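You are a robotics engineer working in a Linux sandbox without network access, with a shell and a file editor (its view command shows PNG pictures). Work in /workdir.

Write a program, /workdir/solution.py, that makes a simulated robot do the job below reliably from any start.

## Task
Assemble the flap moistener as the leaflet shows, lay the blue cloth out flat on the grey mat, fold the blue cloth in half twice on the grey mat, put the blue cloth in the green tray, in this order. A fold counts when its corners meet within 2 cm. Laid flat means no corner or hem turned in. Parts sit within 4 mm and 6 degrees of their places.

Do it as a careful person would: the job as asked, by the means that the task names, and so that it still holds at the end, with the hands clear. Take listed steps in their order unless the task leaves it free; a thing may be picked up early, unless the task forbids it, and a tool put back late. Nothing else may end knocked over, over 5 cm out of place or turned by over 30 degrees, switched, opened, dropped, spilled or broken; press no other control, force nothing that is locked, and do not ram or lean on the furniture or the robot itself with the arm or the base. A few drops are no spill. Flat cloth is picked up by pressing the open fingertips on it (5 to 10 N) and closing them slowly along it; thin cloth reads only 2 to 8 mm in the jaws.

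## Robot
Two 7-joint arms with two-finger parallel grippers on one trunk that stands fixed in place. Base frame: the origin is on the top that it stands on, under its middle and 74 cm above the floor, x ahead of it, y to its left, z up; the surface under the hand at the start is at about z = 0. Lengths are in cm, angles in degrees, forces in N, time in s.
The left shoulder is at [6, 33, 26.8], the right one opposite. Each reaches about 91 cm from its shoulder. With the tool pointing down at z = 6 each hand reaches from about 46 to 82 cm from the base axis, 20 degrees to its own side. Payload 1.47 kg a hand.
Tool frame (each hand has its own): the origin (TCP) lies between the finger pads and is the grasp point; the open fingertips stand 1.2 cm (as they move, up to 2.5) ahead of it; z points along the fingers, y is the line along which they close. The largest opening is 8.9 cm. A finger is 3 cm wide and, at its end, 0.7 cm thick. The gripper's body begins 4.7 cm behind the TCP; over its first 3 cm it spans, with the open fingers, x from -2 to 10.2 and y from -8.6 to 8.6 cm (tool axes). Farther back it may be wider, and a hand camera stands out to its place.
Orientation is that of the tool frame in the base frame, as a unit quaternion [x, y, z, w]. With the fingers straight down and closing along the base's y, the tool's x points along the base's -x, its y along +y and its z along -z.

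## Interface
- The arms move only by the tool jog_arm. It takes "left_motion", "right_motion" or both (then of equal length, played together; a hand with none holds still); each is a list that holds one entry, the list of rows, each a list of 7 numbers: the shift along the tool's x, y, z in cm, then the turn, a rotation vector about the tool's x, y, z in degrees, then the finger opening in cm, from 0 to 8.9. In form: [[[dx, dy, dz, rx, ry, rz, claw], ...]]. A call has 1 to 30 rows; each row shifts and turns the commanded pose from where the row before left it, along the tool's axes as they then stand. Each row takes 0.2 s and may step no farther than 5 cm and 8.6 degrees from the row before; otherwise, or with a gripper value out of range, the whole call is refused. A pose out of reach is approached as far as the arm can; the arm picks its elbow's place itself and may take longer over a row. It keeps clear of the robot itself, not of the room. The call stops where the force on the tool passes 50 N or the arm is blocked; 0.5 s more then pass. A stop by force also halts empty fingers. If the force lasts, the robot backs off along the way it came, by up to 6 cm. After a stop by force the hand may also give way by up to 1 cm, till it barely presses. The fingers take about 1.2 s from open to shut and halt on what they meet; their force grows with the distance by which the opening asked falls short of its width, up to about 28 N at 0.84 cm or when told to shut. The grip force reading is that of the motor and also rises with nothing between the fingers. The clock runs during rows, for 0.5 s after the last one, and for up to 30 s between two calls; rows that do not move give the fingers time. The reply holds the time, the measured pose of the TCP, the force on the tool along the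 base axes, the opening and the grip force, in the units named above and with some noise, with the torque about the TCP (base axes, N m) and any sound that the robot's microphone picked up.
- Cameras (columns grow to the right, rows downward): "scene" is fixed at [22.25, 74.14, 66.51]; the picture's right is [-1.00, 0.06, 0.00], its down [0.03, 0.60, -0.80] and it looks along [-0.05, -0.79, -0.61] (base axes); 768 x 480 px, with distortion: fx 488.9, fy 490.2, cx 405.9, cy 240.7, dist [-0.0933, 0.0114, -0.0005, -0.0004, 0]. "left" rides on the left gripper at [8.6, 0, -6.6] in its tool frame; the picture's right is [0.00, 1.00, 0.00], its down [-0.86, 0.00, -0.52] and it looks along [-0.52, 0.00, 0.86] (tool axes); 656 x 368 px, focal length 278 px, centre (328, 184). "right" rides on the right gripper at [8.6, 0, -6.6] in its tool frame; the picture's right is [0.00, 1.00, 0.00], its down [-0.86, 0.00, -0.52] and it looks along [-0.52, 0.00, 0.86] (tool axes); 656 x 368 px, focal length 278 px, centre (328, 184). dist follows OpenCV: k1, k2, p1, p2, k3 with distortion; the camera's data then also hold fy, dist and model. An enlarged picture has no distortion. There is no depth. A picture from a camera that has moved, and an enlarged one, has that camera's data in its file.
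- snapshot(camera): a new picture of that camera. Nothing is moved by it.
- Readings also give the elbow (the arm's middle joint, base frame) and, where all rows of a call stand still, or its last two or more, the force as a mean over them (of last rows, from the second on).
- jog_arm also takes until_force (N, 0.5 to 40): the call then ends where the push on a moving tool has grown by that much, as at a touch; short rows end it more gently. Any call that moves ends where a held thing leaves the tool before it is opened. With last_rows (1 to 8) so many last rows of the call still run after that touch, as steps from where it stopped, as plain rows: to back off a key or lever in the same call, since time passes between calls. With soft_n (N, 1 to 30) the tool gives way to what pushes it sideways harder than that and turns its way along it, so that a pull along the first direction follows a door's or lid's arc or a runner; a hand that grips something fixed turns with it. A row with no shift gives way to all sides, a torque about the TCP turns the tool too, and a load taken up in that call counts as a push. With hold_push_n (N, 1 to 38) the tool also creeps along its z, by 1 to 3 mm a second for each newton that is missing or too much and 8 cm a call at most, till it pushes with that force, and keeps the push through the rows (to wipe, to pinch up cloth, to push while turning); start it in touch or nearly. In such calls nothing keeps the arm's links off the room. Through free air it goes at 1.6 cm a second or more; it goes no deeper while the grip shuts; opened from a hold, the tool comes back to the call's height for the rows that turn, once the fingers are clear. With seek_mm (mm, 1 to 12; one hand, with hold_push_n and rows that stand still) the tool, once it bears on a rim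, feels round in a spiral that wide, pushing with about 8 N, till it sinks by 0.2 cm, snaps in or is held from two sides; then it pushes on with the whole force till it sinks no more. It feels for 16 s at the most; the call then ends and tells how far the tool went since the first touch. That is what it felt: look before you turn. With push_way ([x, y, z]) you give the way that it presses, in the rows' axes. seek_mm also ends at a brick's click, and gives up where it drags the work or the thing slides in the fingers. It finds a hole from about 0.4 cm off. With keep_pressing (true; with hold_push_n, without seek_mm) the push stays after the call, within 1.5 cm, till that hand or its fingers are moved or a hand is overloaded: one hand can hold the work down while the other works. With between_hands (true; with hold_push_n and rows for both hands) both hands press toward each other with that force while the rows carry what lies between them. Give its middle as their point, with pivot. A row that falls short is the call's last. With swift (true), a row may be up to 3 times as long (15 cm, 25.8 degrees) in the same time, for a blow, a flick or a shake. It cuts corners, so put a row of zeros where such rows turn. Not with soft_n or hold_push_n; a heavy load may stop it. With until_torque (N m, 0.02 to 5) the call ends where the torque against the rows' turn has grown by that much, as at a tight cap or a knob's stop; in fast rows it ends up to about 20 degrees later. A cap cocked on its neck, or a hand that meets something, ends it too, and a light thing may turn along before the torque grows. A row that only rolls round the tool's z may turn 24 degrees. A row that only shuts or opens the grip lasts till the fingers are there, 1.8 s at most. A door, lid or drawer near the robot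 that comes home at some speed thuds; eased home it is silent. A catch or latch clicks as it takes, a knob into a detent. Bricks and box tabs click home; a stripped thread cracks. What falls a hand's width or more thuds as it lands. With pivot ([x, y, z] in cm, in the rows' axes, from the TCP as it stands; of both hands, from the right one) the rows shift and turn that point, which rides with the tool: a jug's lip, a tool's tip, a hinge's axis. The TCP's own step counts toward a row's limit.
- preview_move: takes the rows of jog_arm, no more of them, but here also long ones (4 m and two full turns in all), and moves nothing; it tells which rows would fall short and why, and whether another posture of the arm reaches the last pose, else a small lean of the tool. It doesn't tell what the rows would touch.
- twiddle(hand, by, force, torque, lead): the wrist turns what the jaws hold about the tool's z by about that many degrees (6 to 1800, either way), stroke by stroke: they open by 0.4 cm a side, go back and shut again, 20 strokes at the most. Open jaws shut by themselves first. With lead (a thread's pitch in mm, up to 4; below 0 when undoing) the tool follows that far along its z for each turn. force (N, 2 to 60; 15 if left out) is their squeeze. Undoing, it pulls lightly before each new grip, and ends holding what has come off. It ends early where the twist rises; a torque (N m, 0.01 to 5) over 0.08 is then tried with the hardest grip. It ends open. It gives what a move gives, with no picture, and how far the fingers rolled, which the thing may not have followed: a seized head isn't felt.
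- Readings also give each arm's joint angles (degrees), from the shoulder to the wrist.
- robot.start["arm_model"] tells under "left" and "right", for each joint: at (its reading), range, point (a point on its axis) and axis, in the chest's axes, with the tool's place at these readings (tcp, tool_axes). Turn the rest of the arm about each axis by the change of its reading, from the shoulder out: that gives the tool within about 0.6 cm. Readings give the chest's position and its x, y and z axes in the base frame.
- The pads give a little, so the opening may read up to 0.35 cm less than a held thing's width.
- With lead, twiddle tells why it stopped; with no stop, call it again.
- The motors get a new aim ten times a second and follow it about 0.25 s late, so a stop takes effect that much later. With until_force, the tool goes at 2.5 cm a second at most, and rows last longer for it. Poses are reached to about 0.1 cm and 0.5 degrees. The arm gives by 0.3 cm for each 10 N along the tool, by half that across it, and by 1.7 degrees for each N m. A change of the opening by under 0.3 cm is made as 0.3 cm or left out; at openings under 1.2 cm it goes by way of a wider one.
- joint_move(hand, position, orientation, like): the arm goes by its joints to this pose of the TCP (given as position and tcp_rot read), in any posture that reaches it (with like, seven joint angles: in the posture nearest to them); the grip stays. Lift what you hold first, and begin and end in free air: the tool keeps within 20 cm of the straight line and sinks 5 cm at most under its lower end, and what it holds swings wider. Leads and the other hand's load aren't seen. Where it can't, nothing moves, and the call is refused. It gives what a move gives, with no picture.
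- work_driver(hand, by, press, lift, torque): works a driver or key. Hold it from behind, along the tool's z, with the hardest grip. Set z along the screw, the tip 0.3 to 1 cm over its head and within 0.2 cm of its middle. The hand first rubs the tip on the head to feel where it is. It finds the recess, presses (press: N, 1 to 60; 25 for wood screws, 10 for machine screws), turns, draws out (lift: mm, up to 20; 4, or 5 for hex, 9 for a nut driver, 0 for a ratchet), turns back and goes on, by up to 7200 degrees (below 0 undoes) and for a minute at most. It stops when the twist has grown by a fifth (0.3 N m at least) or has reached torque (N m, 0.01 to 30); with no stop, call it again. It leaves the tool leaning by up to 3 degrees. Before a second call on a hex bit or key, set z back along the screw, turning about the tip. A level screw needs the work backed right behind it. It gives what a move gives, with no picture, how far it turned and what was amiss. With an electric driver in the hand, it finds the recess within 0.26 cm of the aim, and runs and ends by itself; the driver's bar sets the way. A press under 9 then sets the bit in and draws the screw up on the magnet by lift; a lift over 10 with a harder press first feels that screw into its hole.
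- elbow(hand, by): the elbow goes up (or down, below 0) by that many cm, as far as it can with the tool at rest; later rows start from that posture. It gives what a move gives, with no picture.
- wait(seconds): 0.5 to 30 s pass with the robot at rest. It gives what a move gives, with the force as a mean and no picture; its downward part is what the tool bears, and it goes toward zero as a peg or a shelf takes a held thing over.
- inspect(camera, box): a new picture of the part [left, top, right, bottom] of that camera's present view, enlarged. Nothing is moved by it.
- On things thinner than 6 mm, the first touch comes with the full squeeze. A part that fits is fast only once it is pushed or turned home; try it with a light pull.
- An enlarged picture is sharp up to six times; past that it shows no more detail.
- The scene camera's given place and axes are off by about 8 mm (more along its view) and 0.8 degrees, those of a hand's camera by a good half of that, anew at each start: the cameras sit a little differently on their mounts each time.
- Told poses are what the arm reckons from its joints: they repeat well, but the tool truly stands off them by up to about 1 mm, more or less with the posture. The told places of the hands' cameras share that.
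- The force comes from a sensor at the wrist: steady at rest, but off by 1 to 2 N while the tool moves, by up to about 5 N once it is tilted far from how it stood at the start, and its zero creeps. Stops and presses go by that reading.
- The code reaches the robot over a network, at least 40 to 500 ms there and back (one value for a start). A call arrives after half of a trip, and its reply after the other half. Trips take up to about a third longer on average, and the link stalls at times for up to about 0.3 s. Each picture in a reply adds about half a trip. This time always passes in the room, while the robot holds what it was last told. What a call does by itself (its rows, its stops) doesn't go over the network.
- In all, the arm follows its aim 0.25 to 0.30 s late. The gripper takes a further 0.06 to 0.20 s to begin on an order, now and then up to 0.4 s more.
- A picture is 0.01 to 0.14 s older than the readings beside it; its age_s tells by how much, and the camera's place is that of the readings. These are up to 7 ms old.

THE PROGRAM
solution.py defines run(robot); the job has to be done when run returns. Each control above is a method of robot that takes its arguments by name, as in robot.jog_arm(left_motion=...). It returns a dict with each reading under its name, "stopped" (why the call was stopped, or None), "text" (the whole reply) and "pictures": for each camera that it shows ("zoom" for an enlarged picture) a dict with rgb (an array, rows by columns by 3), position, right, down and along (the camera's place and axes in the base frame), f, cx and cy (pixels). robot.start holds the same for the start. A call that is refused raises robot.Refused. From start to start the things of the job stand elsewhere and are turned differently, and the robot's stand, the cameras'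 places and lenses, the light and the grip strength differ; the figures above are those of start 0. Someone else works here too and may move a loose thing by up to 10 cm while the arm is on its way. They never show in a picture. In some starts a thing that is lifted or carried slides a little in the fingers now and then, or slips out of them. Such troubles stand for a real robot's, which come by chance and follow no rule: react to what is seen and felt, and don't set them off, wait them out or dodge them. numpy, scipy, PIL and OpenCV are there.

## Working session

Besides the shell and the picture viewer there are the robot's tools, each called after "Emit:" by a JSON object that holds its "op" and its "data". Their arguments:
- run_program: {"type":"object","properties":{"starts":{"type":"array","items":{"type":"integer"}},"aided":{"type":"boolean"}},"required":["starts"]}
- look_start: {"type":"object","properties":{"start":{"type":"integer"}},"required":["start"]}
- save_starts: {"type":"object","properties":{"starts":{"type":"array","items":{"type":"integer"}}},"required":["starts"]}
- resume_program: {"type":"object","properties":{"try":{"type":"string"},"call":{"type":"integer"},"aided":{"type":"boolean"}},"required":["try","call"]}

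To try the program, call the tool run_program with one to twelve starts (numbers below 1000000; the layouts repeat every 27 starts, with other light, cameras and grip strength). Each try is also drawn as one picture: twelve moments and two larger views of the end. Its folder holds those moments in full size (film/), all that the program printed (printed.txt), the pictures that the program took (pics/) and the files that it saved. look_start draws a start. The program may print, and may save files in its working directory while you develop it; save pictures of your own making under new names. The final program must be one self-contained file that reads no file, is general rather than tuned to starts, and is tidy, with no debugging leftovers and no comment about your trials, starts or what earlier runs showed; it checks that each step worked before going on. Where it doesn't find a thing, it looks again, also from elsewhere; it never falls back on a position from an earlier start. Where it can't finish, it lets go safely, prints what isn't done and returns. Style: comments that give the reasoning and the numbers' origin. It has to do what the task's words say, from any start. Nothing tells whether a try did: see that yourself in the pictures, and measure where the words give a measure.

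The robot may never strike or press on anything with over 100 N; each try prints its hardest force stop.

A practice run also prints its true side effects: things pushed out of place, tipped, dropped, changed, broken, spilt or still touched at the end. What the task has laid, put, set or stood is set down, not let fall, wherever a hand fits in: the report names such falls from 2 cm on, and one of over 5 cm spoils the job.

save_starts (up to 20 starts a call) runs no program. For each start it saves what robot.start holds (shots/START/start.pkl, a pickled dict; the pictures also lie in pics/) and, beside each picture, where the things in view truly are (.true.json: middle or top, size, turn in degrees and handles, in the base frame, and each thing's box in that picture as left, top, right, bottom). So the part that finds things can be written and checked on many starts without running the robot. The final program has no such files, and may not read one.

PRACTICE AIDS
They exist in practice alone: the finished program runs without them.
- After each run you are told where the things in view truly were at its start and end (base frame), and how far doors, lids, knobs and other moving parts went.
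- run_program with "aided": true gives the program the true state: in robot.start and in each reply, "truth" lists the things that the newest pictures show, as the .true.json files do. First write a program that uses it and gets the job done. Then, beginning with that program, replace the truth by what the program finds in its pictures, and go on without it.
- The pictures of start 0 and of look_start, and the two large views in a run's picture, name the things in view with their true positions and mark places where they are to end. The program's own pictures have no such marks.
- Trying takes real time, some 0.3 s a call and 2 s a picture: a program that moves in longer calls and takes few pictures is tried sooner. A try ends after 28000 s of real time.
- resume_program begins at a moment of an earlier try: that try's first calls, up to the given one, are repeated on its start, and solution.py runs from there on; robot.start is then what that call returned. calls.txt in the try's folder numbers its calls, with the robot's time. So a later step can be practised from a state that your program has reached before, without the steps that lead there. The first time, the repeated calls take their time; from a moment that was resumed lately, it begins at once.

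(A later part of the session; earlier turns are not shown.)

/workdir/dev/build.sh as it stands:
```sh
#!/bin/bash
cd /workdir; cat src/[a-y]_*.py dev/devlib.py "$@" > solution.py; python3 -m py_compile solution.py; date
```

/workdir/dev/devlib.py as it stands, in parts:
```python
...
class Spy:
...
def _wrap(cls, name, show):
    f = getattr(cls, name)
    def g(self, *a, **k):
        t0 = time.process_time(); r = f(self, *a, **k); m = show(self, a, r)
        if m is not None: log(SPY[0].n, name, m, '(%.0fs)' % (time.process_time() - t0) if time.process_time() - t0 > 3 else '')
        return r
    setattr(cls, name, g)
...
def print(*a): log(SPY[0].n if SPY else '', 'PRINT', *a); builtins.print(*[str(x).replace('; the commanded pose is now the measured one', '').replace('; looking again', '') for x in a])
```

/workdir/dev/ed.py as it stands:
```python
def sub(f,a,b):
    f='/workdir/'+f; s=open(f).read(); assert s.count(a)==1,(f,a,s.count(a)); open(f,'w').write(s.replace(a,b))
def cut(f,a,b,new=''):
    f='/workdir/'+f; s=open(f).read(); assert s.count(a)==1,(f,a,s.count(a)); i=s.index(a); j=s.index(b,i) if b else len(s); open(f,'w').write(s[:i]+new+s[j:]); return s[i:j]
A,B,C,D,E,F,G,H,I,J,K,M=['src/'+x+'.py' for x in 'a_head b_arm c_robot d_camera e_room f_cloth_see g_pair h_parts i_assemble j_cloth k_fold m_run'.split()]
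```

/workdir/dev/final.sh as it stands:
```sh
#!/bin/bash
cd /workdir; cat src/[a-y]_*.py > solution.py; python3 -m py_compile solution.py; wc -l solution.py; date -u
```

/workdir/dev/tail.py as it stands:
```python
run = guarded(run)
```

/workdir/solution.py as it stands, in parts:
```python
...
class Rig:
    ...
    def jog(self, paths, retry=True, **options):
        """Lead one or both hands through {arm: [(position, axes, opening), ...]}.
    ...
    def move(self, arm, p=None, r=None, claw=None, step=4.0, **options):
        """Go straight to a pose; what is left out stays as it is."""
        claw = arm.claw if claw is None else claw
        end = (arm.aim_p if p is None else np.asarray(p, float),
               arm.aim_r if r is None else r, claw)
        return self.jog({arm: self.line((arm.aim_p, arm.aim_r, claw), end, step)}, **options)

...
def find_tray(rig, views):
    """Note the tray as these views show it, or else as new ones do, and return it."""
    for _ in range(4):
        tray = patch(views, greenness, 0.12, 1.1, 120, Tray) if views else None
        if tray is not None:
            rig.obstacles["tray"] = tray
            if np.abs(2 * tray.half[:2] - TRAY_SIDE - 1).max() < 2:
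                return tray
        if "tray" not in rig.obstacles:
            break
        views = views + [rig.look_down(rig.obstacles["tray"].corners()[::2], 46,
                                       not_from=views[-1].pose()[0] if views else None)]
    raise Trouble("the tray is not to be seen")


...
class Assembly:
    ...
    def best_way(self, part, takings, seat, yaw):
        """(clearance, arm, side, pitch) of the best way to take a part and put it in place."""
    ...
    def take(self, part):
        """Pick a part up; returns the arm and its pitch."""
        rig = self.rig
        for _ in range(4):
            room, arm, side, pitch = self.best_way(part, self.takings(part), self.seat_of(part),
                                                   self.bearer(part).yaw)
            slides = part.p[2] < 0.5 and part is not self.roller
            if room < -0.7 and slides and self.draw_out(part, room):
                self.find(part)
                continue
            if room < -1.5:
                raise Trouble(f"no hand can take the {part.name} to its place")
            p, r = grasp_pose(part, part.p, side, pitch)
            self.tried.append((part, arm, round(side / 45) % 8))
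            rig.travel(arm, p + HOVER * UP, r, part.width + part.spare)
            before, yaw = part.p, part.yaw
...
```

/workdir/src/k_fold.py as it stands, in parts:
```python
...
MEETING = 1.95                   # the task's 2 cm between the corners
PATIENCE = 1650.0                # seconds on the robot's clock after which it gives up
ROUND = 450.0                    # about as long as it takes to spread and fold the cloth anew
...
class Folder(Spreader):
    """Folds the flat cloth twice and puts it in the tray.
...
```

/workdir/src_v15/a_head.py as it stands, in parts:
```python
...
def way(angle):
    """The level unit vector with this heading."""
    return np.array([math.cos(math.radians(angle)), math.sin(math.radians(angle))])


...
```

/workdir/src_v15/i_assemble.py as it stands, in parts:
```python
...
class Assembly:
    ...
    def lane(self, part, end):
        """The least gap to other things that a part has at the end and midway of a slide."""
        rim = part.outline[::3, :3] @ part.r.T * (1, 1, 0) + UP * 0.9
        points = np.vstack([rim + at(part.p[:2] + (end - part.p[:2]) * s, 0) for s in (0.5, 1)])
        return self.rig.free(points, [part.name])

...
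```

View /workdir/runs/107_start201/film.png

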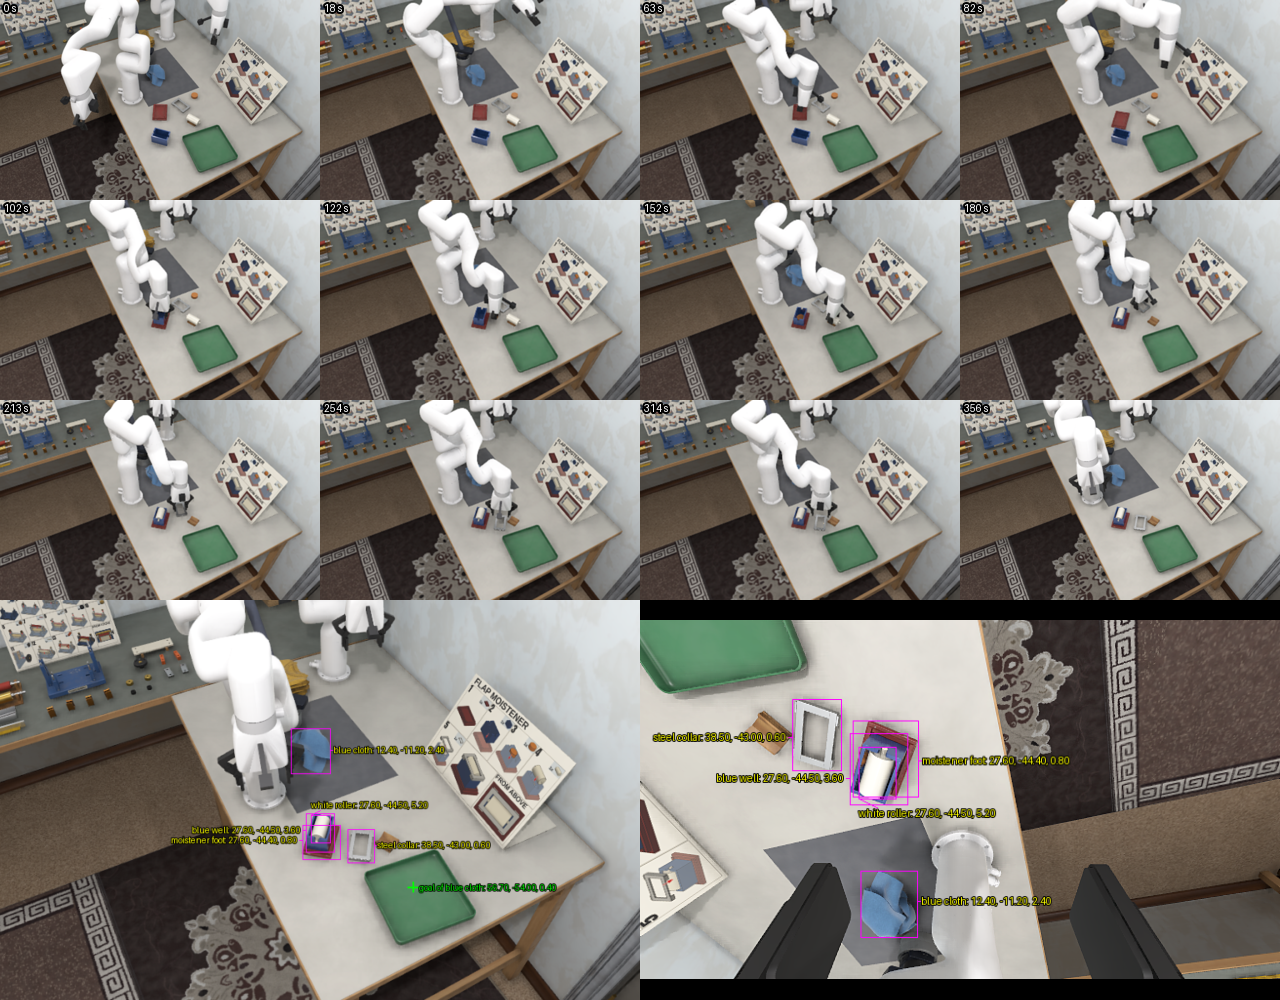

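View /workdir/runs/107_start205/film.png

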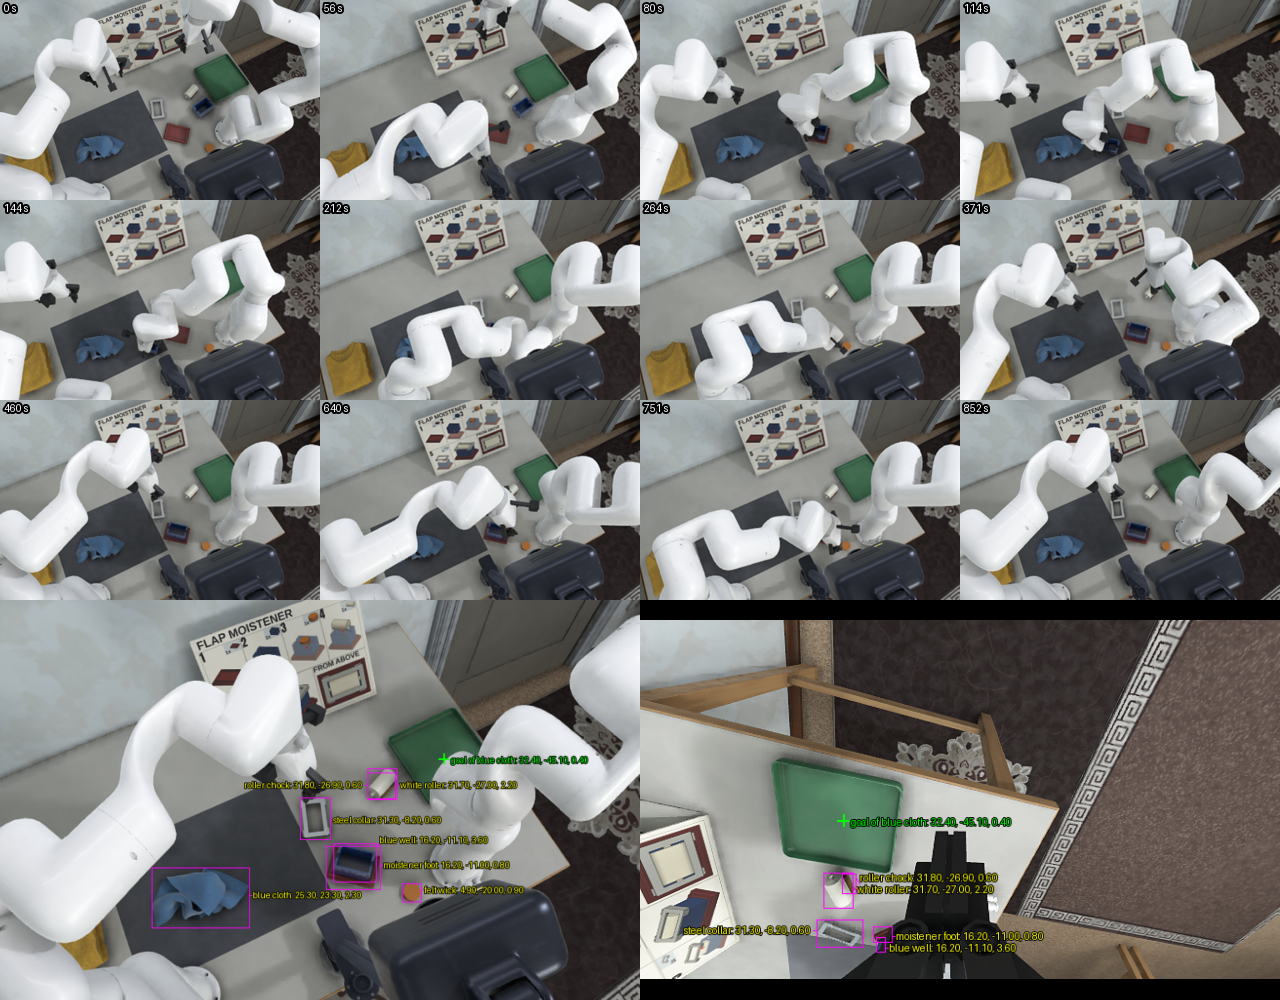

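```bash
cd /workdir; sed -n '/    def note(self/,/def seat_of/p;/def seat_of/,/def make_room/p;/def draw_out/,/# ---- taking and placing/p;/    def add(self/,/def build/p' src/i_assemble.py; grep -n "chock" src/*.py | cut -c1-170; grep -n "spare" src/h_parts.py; sed -n '/def travel/,/^    def [a-z_]*(/p' src/c_robot.py
```

```text
    def note(self):
        self.rig.obstacles.update({part.name: part.box() for part in self.parts})

    def others(self, part):
        return [other for other in self.parts if other is not part]

    def bearer(self, part):
        return self.foot if part is self.well else self.well

    # ---- finding ----

    def sight(self, arm, part, spans, spreads=LYING, view=None):
        """Correct a part's pose from where the hand is; False if it is not there."""
        view = view or self.rig.look(arm, part.corners(spans[0]))
        spans = (*spans[:5], 0 if part.round else spans[5])
        screens = [other for other in self.others(part) if dist(other.p, part.p) < 15
                   and not (part in self.built and other in self.built)]
        found = Fit(view, part, spreads, screens=screens).adopt(spans)
        self.note()
        return found

    def examine(self, part, spans, spreads=LYING):
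        """Like sight(), with whichever idle hand gets the best view."""
        view = self.rig.look_down(part.corners(1.0), 25, enlarge=True)
        return self.sight(None, part, spans, spreads, view)

    def hunt(self, part):
        """Find a part that is not where it was: round that place first, then all over the top."""
        last, views, tried = at(part.p, 0), [], []
        taken = [other for other in self.others(part) if other not in self.built]
        rounds = [[last], [last], [last + at(22 * way(a), 0) for a in (0, 90, 180, 270)]]
        for spots, reach in zip(rounds, (16, 25, 50)):
            for spot in spots:
                try:
                    views.append(self.rig.look_down(
                        Box(spot, 0, 16, 16, 1).corners()[::2], 45,
                        not_from=views[-1].pose()[0] if views else None))
                except Trouble:
                    continue
            for score, xy, yaw in search(views, part, last, reach, taken)[:3] if views else ():
                if score < 0.12 or any(dist(xy, other) < 1.5 for other in tried):
                    continue
                tried.append(xy)
                part.put(xy, yaw, part.p[2] if part in self.built else None)
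                try:
                    if self.examine(part, (2, 2, 0, 0, 0, 18), ASKEW):
                        return
                except Trouble:
                    continue
            part.put(last, part.yaw, part.p[2])
        raise Trouble(f"the {part.name} is not to be found")

    def find(self, part):
        """Find a part anew: where it was left, askew on its place if it was lost over that, or
        wherever it has got to."""
        last, bearer = (part.p, part.yaw, part.p[2]), self.bearer(part)
        places, seat = [last], self.seat_of(part)
        if dist(part.p[:2], seat[:2]) < 7:
            places.append((seat, bearer.yaw, seat[2] + 0.6))
        for place in places:
            part.put(*place)
            with contextlib.suppress(Trouble):
                # The well's bare rim passes for a collar, but for one that lies too deep.
                if self.examine(part, (2, 2, 0.8, 0, 0, 18), ASKEW) and (
                        dist(part.p[:2], seat[:2]) > 2.5 or part.p[2] > seat[2] - 0.5):
                    return
        part.put(*last[:2])
        self.hunt_base()
        self.hunt(part)

    def hunt_base(self):
        """Find the foot, with what stands on it; the well shows best once it is there."""
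        lead = self.built[min(len(self.built) - 1, 1)]
        if not self.examine(lead, (2, 2, 0, 0, 0, 18)):
            self.hunt(lead)
        self.align(lead)

    def align(self, lead):
        """Have the parts that are built so far stand where this one of them is seen."""
        for part in self.built:
            part.put(lead.p, lead.yaw, 0 if part is self.foot else self.seat_of(part)[2])
        self.note()

    def seat_of(self, part):
    def seat_of(self, part):
        """Where a part belongs: under the middle of its bearer's rim, as that is seen best."""
        bearer = self.bearer(part)
        return at(bearer.p + bearer.r[:, 2] * bearer.size[2], bearer.p[2] + part.seat)

    # ---- choosing a hand ----

    def room(self, arm, part, origin, side, pitch, skip):
        """The clearance for taking or leaving a part there, and for hovering over that place."""
        (p, r), least = grasp_pose(part, origin, side, pitch), 2.5
        other = self.rig.fixed_bulk(self.rig.other(arm))
        for rise in (0, HOVER):
            room, q = self.rig.best_posture(arm, p + UP * rise, r, part.width + part.spare, skip,
                                            other)
            if q is None:
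                return room
            least = min(least, room)
        return least - max(abs(q[6]) - 110, 0) / 40

    def placings(self, arm, part, pitch, seat, yaw):
        """(clearance, side) of the better way round for this hand to put a part in its place."""
        skip = [other.name for other in (part, *self.built, self.well)]
        # A part that was taken from its place is not turned round over it, lest it drop there.
        dear = arm.busy / (100 if dist(part.p[:2], seat[:2]) < 3 else 900)
        return max((self.room(arm, part, seat, side, pitch, skip)
                    - abs(wrap(side - side_of(arm.r))) * dear, side)
                   for side in sides_for(part, yaw))

    def takings(self, part):
        """{(arm, pitch): (clearance, side)} for the ways to take a part where it lies."""
        sides = range(0, 360, 30) if part.round else (part.yaw, part.yaw + 180)
        skip = [part.name] + [other.name for other in self.built if dist(other.p, part.p) < 4]
        skip += ["chock"] * (part is self.roller)
        return {(arm, pitch): max((self.room(arm, part, part.p, side, pitch, skip) - abs(pitch) / 30
                                   - self.tried.count((part, arm, round(side / 45) % 8)) / 2, side)
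                                  for side in sides)
                for arm in self.rig.arms.values() for pitch in part.pitches}

    def best_way(self, part, takings, seat, yaw):
        """(clearance, arm, side, pitch) of the best way to take a part and put it in place."""
        best = (-99.0, None, 0, 0)
        for (arm, pitch), (room, side) in sorted(takings.items(), key=lambda item: -item[1][0]):
            if room > best[0]:
                room = min(room, self.placings(arm, part, pitch, seat, yaw)[0] - abs(pitch) / 30)
                best = max(best, (room, arm, side, pitch), key=lambda way_: way_[0])
        return best

    # ---- sliding ----

    def make_room(self):
    def draw_out(self, part, now):
        """Slide a part that is hemmed in to where a hand has more room than `now`, if it can."""
        lying, ends = part.p, []
        for bearing, length in itertools.product(range(0, 360, 30), (4, 8)):
            end = lying[:2] + length * way(bearing)
            if self.lane(part, end) > 0.8:
                part.p = at(end, lying[2])
                room = self.best_way(part, self.takings(part), self.seat_of(part),
                                     self.bearer(part).yaw)[0]
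                ends.append((min(room, 1.5) - length / 20, end))
                part.p = lying
        return any(room > now + 0.7 and self.slide(part, end)
                   for room, end in sorted(ends, key=lambda end: -end[0])[:4])

    def lane(self, part, end):
        """The least gap to other things that a part has at the end and midway of a slide."""
        rim = part.outline[::3, :3] @ part.r.T * (1, 1, 0) + UP * 0.9
        points = np.vstack([rim + at(part.p[:2] + (end - part.p[:2]) * s, 0) for s in (0.5, 1)])
        return self.rig.free(points, [part.name])

    def slide(self, part, end, offset=np.zeros(2)):
        """Draw a part to `end` with the shut fingertips pressed on it, this far off its middle.

        False if no hand can. Between the well's high walls the fingers have to stand upright.
        """
        rig, walled = self.rig, dist(part.p[:2], self.well.p[:2]) < 2.5
        start = at(part.p[:2] + offset, part.p[2] + part.floor)
        shift, high = at(end - part.p[:2] + unit(offset) * 0.3, 0), UP * (8 if walled else 4)
        along = heading(offset) if offset.any() else (self.well if walled else part).yaw
        skip, options = [other.name for other in self.parts if dist(other.p, part.p) < 4], []
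        sides, leans = range(90, 450, 180 if offset.any() else 90), LEANS[:1] if walled else LEANS
        for arm, side, (lean, toward) in itertools.product(rig.arms.values(), sides, leans):
            p, r, _ = tip_pose(start, along + side, 0, lean * way(toward))
            other = rig.fixed_bulk(rig.other(arm))
            room = min(rig.best_posture(arm, p + step, r, 0, skip, other)[0]
                       for step in (0 * UP, high, shift))
            options.append((min(room, 2) - lean / 30 - (side % 180 == 0) / 3, arm, p, r))
        room, arm, p, r = max(options, key=lambda option: option[0])
        if room < -1:
            return False
        rig.travel(arm, p + high, r, 0, skip)
        rig.move(arm, p + (5.5 if walled else 1.2) * UP)
        rig.move(arm, p - 0.5 * UP, step=0.25, until_force=2.5)
        if arm.p[2] - p[2] < 0.95:
            rig.move(arm, arm.aim_p + shift, step=0.4, hold_push_n=3)
            part.p = at(end, part.p[2])
        rig.move(arm, arm.aim_p + at(unit(offset) * -0.4, 0.4))
        rig.move(arm, arm.aim_p + high + 2 * UP, step=1.5)
        self.note()
        return True

    # ---- taking and placing ----
    def add(self, part):
        """One step of the leaflet, done anew until the part is seen in its place."""
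        for attempt in range(8):
            try:
                if attempt:
                    self.find(part)
                if part.round and dist(part.p, self.seat_of(part)) < 1.9:
                    # The jaws cannot get round a wick that lies in the well: they push it instead.
                    arm = None
                    if not self.in_place(part) and not self.slide(part, self.well.p[:2]):
                        raise Trouble("no hand can get at the wick")
                else:
                    arm, pitch = self.take(part)
                    self.place(arm, part, pitch)
                if self.in_place(part, arm) or self.in_place(part):
                    self.built.append(part)
                    return self.align(self.well)
                print(f"{part.name}: not seen in its place; looking again")
            except Trouble as trouble:
                print(f"{part.name}: {trouble}; looking again")
                self.let_go(part)
        raise Trouble(f"the {part.name} is not in its place")

    def build(self):
src/h_parts.py:171:    rest = 0.3           # on its chock
src/i_assemble.py:34:        self.rig.obstacles["chock"] = Box(self.roller.p, self.roller.yaw, 5.5, 5.5, 1.2)
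src/i_assemble.py:152:        skip += ["chock"] * (part is self.roller)
src/k_fold.py:172:        # The chock is so low that the cloth slides over it.
src/k_fold.py:173:        room = np.minimum(self.rig.free(cover, ("tray", "chock")).min(axis=1),
src/k_fold.py:174:                          self.rig.free(cover[:, :16], ("chock",)).min(axis=1) + 2)
100:    spare = 1.6          # how much wider than the part the jaws open
161:    # The fingers fit into the well only lengthwise, nearly upright and with 0.2 cm to spare.
    def travel(self, arm, p, r, claw=None, skip=(), load=(), also_clear=None):
        """Take the hand to a pose anywhere, round the known obstacles and the other arm."""
        claw = arm.claw if claw is None else claw
        p, widest, other = np.asarray(p, float), max(claw, arm.opening), self.other(arm)
        goal = self.best_posture(arm, p, r, claw, skip, self.fixed_bulk(other))[1]
        postures = None if goal is None else self.route(
            arm, goal, widest, self.fixed_bulk(other), skip, load)
        if postures is not None and not other.busy:
            swept = [self.bulk(arm, q, widest) for q in postures[::-2]]
            self.make_way(other, np.vstack(swept + ([] if also_clear is None else [also_clear])))
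            postures = self.route(arm, goal, widest, self.bulk(other), skip, load)
        if postures is None:
            arm.halts.append((p, r))
            raise Trouble(f"the {arm.name} arm has no free way to {np.round(p)}")
        self.drive(arm, postures, (p, r, claw))

    def drive(self, arm, postures, end):
```

```bash
cd /workdir/dev; python3 - <<'EOF'
from ed import *
sub(I,'''        lying, ends = part.p, []
        for bearing, length in itertools.product(range(0, 360, 30), (4, 8)):
            end = lying[:2] + length * way(bearing)
            if self.lane(part, end) > 0.8:
''','''        lying, ends = part.p, []
        # One that lies close between two things has to pass them about as closely.
        gap = min(self.lane(part, lying[:2]) - 0.4, 0.8)
        for bearing, length in itertools.product(range(0, 360, 30), (4, 8, 12)):
            end = lying[:2] + length * way(bearing)
            if self.lane(part, end) > gap:
''')
sub(I,'''        for attempt in range(8):
''','''        for attempt in range(16):
''')
EOF
cat > cap.py <<'EOF'
_note = Spy.note
def _note2(s, r):
    _note(s, r)
    if time.time() - s.t0 > 780: raise RuntimeError('cap')
Spy.note = _note2
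def _stop(s): raise RuntimeError('assembled')
Folder.put_away = _stop
_wrap(Assembly, 'draw_out', lambda s, a, r: '%s %.2f %s gap %.2f' % (a[0].name, a[1], r, s.lane(a[0], a[0].p[:2])))
_wrap(Assembly, 'best_way', lambda s, a, r: '%s %.2f' % (a[0].name, r[0]) if sys._getframe(2).f_code.co_name == 'take' else None)
EOF
./build.sh dev/clothlog.py dev/full.py dev/cap.py dev/tail.py; grep -n "floor" ../src/h_parts.py
```

```text
97:    floor = 0.0          # how high over its origin a fingertip lands in its middle
136:    name, size, colour, floor = "foot", (11.2, 8.0, 1.6), staticmethod(redness), 1.0
148:    name, size, colour, floor = "well", (8.4, 5.6, 5.2), staticmethod(navy), 0.5
162:    width, grip, seat, entry, pitches, floor = 4.0, 0.8, 0.5, 5.2, (0, 6, -6), 1.7
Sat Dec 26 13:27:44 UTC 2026
```

Emit:
{"op": "resume_program", "data": {"try": "107_start201", "call": 0, "aided": true}}

```text
refused: call: 1 to 208 in that try
```

Emit:
{"op": "run_program", "data": {"starts": [201,205], "aided": true}}

```text
start 201: the program ran to its end; ended at 205 s after 131 calls; force stops 0; side effects: none; picture: runs/108_start201/film.png
truly, at the start (base frame, cm): moistener foot middle [25.5, -39.3, 0.8], turned -74.0 degrees; blue well middle [32.0, -56.2, 2.6], turned 180.0 degrees; felt wick middle [40.9, -21.5, 0.9], turned 126.0 degrees; white roller middle [44.8, -40.0, 2.2], turned 72.0 degrees; steel collar middle [35.2, -31.0, 0.6], turned -28.0 degrees; blue cloth middle [12.4, -11.2, 2.4], its own corners [[8.2, -13.6, 0.7], [19.2, -19.7, 0.2], [9.8, -15.6, 5.6], [4.0, -6.4, 0.1]], 23% lying open; green tray top [56.7, -54.0, 0.4], turned -51.0 degrees; moistener leaflet middle [68.4, -10.8, 13.3], turned -47.0 degrees
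truly, at the end (base frame, cm): moistener foot middle [27.7, -44.3, 0.8], turned -85.0 degrees; blue well middle [27.7, -44.2, 3.6], turned 95.0 degrees; white roller middle [27.8, -44.3, 5.2], turned -175.0 degrees; steel collar middle [27.8, -44.3, 6.0], turned -85.0 degrees; blue cloth middle [12.4, -11.2, 2.4], its own corners [[8.2, -13.6, 0.7], [19.2, -19.7, 0.2], [9.8, -15.6, 5.6], [4.0, -6.4, 0.1]], 23% lying open; green tray top [56.7, -54.0, 0.4], turned -51.0 degrees; roller chock middle [44.9, -39.8, 0.6], turned -19.0 degrees; green tray middle [56.7, -54.0, 1.1], turned -51.0 degrees
Giving up: assembled.
Not done: lay the cloth flat, fold it and put it in the tray.

start 205: the program ran to its end; ended at 820 s after 410 calls; force stops 0; side effects: none; picture: runs/108_start205/film.png
truly, at the start (base frame, cm): moistener foot middle [16.3, -11.0, 0.8], turned -131.0 degrees; blue well middle [21.5, -27.7, 2.6], turned -81.0 degrees; felt wick middle [3.3, -21.1, 0.9], turned -158.0 degrees; white roller middle [31.7, -27.0, 2.2], turned 24.0 degrees; steel collar middle [31.3, -8.2, 0.6], turned -19.0 degrees; blue cloth middle [25.3, 23.3, 2.3], its own corners [[20.9, 25.2, 0.1], [23.0, 12.5, 0.2], [19.3, 22.8, 4.5], [23.5, 34.8, 0.1]], 23% lying open; green tray top [32.4, -45.1, 0.4], turned -88.0 degrees; roller chock middle [31.8, -26.9, 0.6], turned -67.0 degrees; green tray middle [32.4, -45.1, 1.1], turned -88.0 degrees; moistener leaflet middle [66.7, -18.4, 13.3], turned -90.0 degrees
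truly, at the end (base frame, cm): moistener foot middle [16.3, -11.0, 0.8], turned -131.0 degrees; blue well middle [16.2, -11.1, 3.6], turned -130.0 degrees; felt wick middle [3.2, -20.8, 0.9], turned -159.0 degrees; white roller middle [31.7, -27.0, 2.2], turned 24.0 degrees; steel collar middle [31.3, -8.2, 0.6], turned -19.0 degrees; blue cloth middle [25.3, 23.3, 2.3], its own corners [[20.9, 25.2, 0.1], [23.0, 12.5, 0.2], [19.3, 22.8, 4.5], [23.5, 34.8, 0.1]], 23% lying open; grey mat top [28.3, 19.0, 0.0], turned -90.0 degrees; green tray top [32.4, -45.1, 0.4], turned -88.0 degrees; roller chock middle [31.8, -26.9, 0.6], turned -67.0 degrees; green tray middle [32.4, -45.1, 1.1], turned -88.0 degrees; moistener leaflet middle [66.7, -18.4, 13.3], turned -90.0 degrees
well: the well does not go into its place
wick: the left arm cannot reach its aim
wick: the wick does not stay put
wick: the wick does not stay put
Giving up: cap.
Not done: assemble the flap moistener; lay the cloth flat, fold it and put it in the tray.
```

```bash
cd /workdir; sed -i 's/^PATIENCE = 1650.0 /PATIENCE = 6000.0 /' src/k_fold.py; dev/final.sh; for s in 201 205; do echo == $s; grep -v "^[0-9]* \(foot\|well\|wick\|roller\|collar\) \| adopt " runs/108_start$s/log.txt | tail -32 | cut -c1-130; done
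```

```text
3524 solution.py
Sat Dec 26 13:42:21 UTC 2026
== 201
32 slide foot (array([ 27.13, -45.05]), array([ 0.91, -3.17])) True 
35 make_room  
35 best_way well 2.33 
45 take well right pitch 0 open 5.61 
58 insert well True 
59 in_place well True [-0.02 -0.07  0.02] 
59 best_way wick 2.50 
68 take wick right pitch 0 open 3.99 
84 insert wick True 
85 in_place wick True [-0.07 -0.17  0.06] 
85 best_way roller 2.50 
92 take roller right pitch 0 open 3.76 
106 insert roller True 
107 in_place roller True [-0.03 -0.05 -0.01] 
107 best_way collar 2.50 
116 take collar right pitch 0 open 5.68 
130 insert collar True 
131 in_place collar True [-0.05 -0.04 -0.08] 
131 PRINT Giving up: assembled.
131 PRINT Not done: lay the cloth flat, fold it and put it in the tray.
== 205
254 best_way wick -0.94 
262 slide wick (array([  5.35, -17.43]),) True 
262 draw_out wick -0.94 True gap 4.47 
275 hunt wick 
275 best_way wick -0.94 
283 slide wick (array([  5.38, -17.43]),) True 
283 draw_out wick -0.94 True gap 4.40 
296 hunt wick 
296 best_way wick -0.90 
304 slide wick (array([  5.35, -17.4 ]),) True 
304 draw_out wick -0.90 True gap 4.43 
317 hunt wick 
317 best_way wick -0.86 
325 slide wick (array([  5.3 , -17.35]),) True 
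325 draw_out wick -0.86 True gap 4.45 
338 hunt wick 
338 PRINT wick: the wick does not stay put; looking again
345 best_way wick -0.80 
353 slide wick (array([  5.33, -17.3 ]),) True 
353 draw_out wick -0.80 True gap 4.38 
366 hunt wick 
366 best_way wick -0.87 
374 slide wick (array([  5.29, -17.37]),) True 
374 draw_out wick -0.87 True gap 4.43 
387 hunt wick 
387 best_way wick -0.74 
395 slide wick (array([  5.2 , -17.24]),) True 
395 draw_out wick -0.74 True gap 4.42 
408 hunt wick 
408 best_way wick -0.73 
410 PRINT Giving up: cap.
410 PRINT Not done: assemble the flap moistener; lay the cloth flat, fold it and put it in the tray.
```

```bash
cd /workdir; awk '$1>=276 && $1<=283' runs/108_start205/spy.txt | cut -c1-260; grep "^2[89][0-9] .*adopt\|^2[89][0-9] _*adopt" runs/108_start205/log.txt | cut -c1-140 | head
```

```text
276 503 509.3 jog_arm {} L13 p[27.0, 11.83, 35.99] f[-0.2, 0.3, 0.1] o8.85 q[56, -34, -7, 126, -4, 88, 5]
277 508 516.0 jog_arm {} R30 p[25.59, -23.63, 15.83] f[0.6, -0.1, -0.3] o0.0 q[-31, -43, 43, 154, 32, 84, -103]
278 511 519.5 jog_arm {} R12 p[4.25, -20.1, 8.54] f[0.7, -0.4, 0.2] o0.0 q[33, -51, 48, 171, 41, 84, -137]
279 512 520.8 jog_arm {} R1 p[4.19, -20.13, 5.78] f[0.2, -0.1, -0.1] o0.0 q[42, -37, 40, 174, 37, 69, -131]
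280 514 522.9 jog_arm {'until_force': 2.5} R7 p[4.2, -20.1, 4.48] f[0.5, -0.7, 0.4] o0.0 q[45, -32, 38, 175, 36, 63, -129] stopped in row 7 (right hand): the force on the tool changed by as much as was asked; the commanded pose now lies on the row's line, as f
281 517 525.6 jog_arm {'hold_push_n': 3} R10 p[5.87, -16.97, 3.64] f[0.6, -0.2, -0.5] o0.0 q[38, -19, 39, 169, 31, 56, -129]
282 517 526.7 jog_arm {} R1 p[5.9, -16.89, 3.96] f[0.3, -0.2, -0.3] o0.0 q[39, -20, 39, 169, 31, 57, -129]
283 519 528.2 jog_arm {} R4 p[5.87, -16.95, 10.0] f[0.4, -0.2, -0.4] o0.0 q[42, -35, 33, 166, 29, 75, -128]
287 adopt wick 0.06 [  5.38 -17.43   0.02] yaw -1.1 tilt 0.0 moved [0. 0. 0.] 
289 adopt well 0.95 [ 16.18 -11.04   1.14] yaw 49.5 tilt 0.2 moved [ 0.03 -0.02  0.14] 
296 adopt wick 0.91 [  3.35 -20.86   0.07] yaw -4.7 tilt 5.2 moved [0.2  0.05 0.07] 
```

```bash
cd /workdir/dev; cp ../solution.py ../solution_before_press.py; python3 - <<'EOF'
from ed import *
sub(I,'''            rig.move(arm, arm.aim_p + shift, step=0.4, hold_push_n=3)
''','''            # The force reads true only at rest, so the push is taken up before the slide begins.
            rig.jog({arm: [(arm.aim_p, arm.aim_r, 0)] * 6}, hold_push_n=3)
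            rig.move(arm, arm.aim_p + shift, step=0.4, hold_push_n=3)
''')
sub(I,'''        for _ in range(4):
            room, arm, side, pitch = self.best_way(''','''        for attempt in range(4):
            room, arm, side, pitch = self.best_way(''')
sub(I,'''            slides = part.p[2] < 0.5 and part is not self.roller
''','''            slides = attempt < 2 and part.p[2] < 0.5 and part is not self.roller
''')
EOF
sed -i 's/> 780/> 470/' cap.py; ./build.sh dev/clothlog.py dev/full.py dev/cap.py dev/tail.py
```

```text
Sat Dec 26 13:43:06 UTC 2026
```

Emit:
{"op": "run_program", "data": {"starts": [205,200], "aided": true}}

```text
start 205: the program ran to its end; ended at 455 s after 271 calls; force stops 0; side effects: moistener collar is still touched; picture: runs/109_start205/film.png
truly, at the start (base frame, cm): moistener foot middle [16.3, -11.0, 0.8], turned -131.0 degrees; blue well middle [21.5, -27.7, 2.6], turned -81.0 degrees; felt wick middle [3.3, -21.1, 0.9], turned -158.0 degrees; white roller middle [31.7, -27.0, 2.2], turned 24.0 degrees; steel collar middle [31.3, -8.2, 0.6], turned -19.0 degrees; blue cloth middle [25.3, 23.3, 2.3], its own corners [[20.9, 25.2, 0.1], [23.0, 12.5, 0.2], [19.3, 22.8, 4.5], [23.5, 34.8, 0.1]], 23% lying open; green tray top [32.4, -45.1, 0.4], turned -88.0 degrees; roller chock middle [31.8, -26.9, 0.6], turned -67.0 degrees; green tray middle [32.4, -45.1, 1.1], turned -88.0 degrees; moistener leaflet middle [66.7, -18.4, 13.3], turned -90.0 degrees
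truly, at the end (base frame, cm): moistener foot middle [16.2, -11.1, 0.8], turned -131.0 degrees; blue well middle [16.3, -11.0, 3.6], turned -131.0 degrees; felt wick middle [16.3, -10.9, 2.4], turned -161.0 degrees; white roller middle [16.4, -11.0, 5.2], turned -40.0 degrees; steel collar middle [23.3, -18.0, 1.1], turned -131.0 degrees; blue cloth middle [25.3, 23.3, 2.3], its own corners [[20.9, 25.2, 0.1], [23.0, 12.5, 0.2], [19.3, 22.8, 4.5], [23.5, 34.8, 0.1]], 23% lying open; grey mat top [28.3, 19.0, 0.0], turned -90.0 degrees; green tray top [32.4, -45.1, 0.4], turned -88.0 degrees; roller chock middle [31.8, -26.9, 0.6], turned -67.0 degrees; green tray middle [32.4, -45.1, 1.1], turned -88.0 degrees; moistener leaflet middle [66.7, -18.4, 13.3], turned -90.0 degrees
well: the well does not go into its place
wick: the left arm cannot reach its aim
wick: the left arm cannot reach its aim
Giving up: cap.
EXC RuntimeError('cap')

start 200: the program ran to its end; ended at 441 s after 234 calls; force stops 1, the hardest at 50 N; side effects: none; picture: runs/109_start200/film.png
truly, at the start (base frame, cm): moistener foot middle [23.6, -11.7, 0.8], turned -170.0 degrees; blue well middle [42.4, -24.7, 2.6], turned 147.0 degrees; felt wick middle [7.2, -19.4, 0.9], turned 45.0 degrees; white roller middle [26.8, -24.9, 2.2], turned -5.0 degrees; steel collar middle [38.2, -8.8, 0.6], turned -111.0 degrees; blue cloth middle [24.7, 22.6, 2.1], its own corners [[20.3, 21.7, 0.1], [25.9, 11.3, 0.6], [21.8, 22.0, 4.9], [20.5, 32.9, 0.3]], 27% lying open; grey mat top [28.3, 19.0, 0.0], turned -90.0 degrees; green tray top [31.8, -42.2, 0.4], turned -87.0 degrees; moistener leaflet middle [59.2, -14.8, 13.3], turned -89.0 degrees; roller chock middle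 [27.0, -24.9, 0.6], turned -96.0 degrees; green tray middle [31.8, -42.2, 1.1], turned -87.0 degrees
truly, at the end (base frame, cm): moistener foot middle [18.0, -12.7, 0.8], turned -170.0 degrees; blue well middle [17.9, -12.7, 3.6], turned -171.0 degrees; white roller middle [18.0, -12.7, 5.2], turned 99.0 degrees; steel collar middle [18.2, -12.7, 6.8], turned -171.0 degrees; blue cloth middle [24.7, 22.6, 2.1], its own corners [[20.3, 21.7, 0.1], [25.9, 11.3, 0.6], [21.8, 22.0, 4.9], [20.5, 32.9, 0.3]], 27% lying open; grey mat top [28.3, 19.0, 0.0], turned -90.0 degrees; green tray top [31.8, -42.2, 0.4], turned -87.0 degrees; roller chock middle [27.3, -25.4, 0.6], turned -95.0 degrees; moistener leaflet middle [59.2, -14.8, 13.3], turned -89.0 degrees; green tray middle [31.8, -42.2, 1.1], turned -87.0 degrees
collar: stopped in row 8 (left hand): the held thing left the tool
collar: the well came up in the collar's stead
collar: the fingers met something beside the collar
collar: the fingers met something beside the collar
Giving up: assembled.
Not done: lay the cloth flat, fold it and put it in the tray.
```

```bash
cd /workdir; dev/final.sh; python3 -c "import solution; print(solution.PATIENCE)"; awk 'length > 100' solution.py | wc -l; grep -c "Spy\|pickle\|truth" solution.py; diff solution_107.py solution.py; for s in 200 205; do echo == $s; grep "slide\|draw_out\|take \|PRINT\|in_place" runs/109_start$s/log.txt | tail -16 | cut -c1-110; done
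```

```text
3526 solution.py
6000.0
0
0
2092c2092,2094
<         for bearing, length in itertools.product(range(0, 360, 30), (4, 8)):
---
>         # One that lies close between two things has to pass them about as closely.
>         gap = min(self.lane(part, lying[:2]) - 0.4, 0.8)
>         for bearing, length in itertools.product(range(0, 360, 30), (4, 8, 12)):
2094c2096
<             if self.lane(part, end) > 0.8:
---
>             if self.lane(part, end) > gap:
2132a2135,2136
>             # The force reads true only at rest, so the push is taken up before the slide begins.
>             rig.jog({arm: [(arm.aim_p, arm.aim_r, 0)] * 6}, hold_push_n=3)
2145c2149
<         for _ in range(4):
---
>         for attempt in range(4):
2148c2152
<             slides = part.p[2] < 0.5 and part is not self.roller
---
>             slides = attempt < 2 and part.p[2] < 0.5 and part is not self.roller
2345c2349
<         for attempt in range(8):
---
>         for attempt in range(16):
3007c3011
< PATIENCE = 1650.0                # seconds on the robot's clock after which it gives up
---
> PATIENCE = 6000.0                # seconds on the robot's clock after which it gives up
== 200
93 in_place wick True [0.02 0.1  0.03] 
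101 take roller left pitch 0 open 3.8 
114 in_place roller True [ 0.05 -0.03 -0.05] 
123 take collar left pitch 0 open 5.69 
126 PRINT collar: stopped in row 8 (left hand): the held thing left the tool; the commanded pose is now the me
154 PRINT collar: the well came up in the collar's stead; looking again
168 slide collar (array([ 30.4 , -18.05]),) True 
168 draw_out collar -0.87 True gap -0.01 
183 PRINT collar: the fingers met something beside the collar; looking again
197 PRINT collar: the fingers met something beside the collar; looking again
212 slide collar (array([ 30.93, -18.27]),) True 
212 draw_out collar -0.95 True gap -0.30 
221 take collar left pitch 0 open 5.69 
234 in_place collar True [ 0.04 -0.03  0.07] 
234 PRINT Giving up: assembled.
234 PRINT Not done: lay the cloth flat, fold it and put it in the tray.
== 205
116 in_place well True [-0.05  0.02 -0.06] 
124 slide wick (array([  5.2 , -17.74]),) True 
124 draw_out wick -0.74 True gap 4.63 
135 PRINT wick: the left arm cannot reach its aim; looking again
153 slide wick (array([  5.44, -17.39]),) True 
153 draw_out wick -0.90 True gap 4.32 
175 slide wick (array([  5.39, -17.45]),) True 
175 draw_out wick -0.96 True gap 4.37 
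198 take wick left pitch -6 open 3.95 (4s)
203 PRINT wick: the left arm cannot reach its aim; looking again
224 take wick left pitch 6 open 3.95 
239 in_place wick True [0.1  0.02 0.07] 
245 take roller left pitch 0 open 3.75 
260 in_place roller True [ 0.03 -0.    0.03] 
269 take collar left pitch 0 open 5.67 
270 PRINT Giving up: cap.
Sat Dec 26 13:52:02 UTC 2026
```

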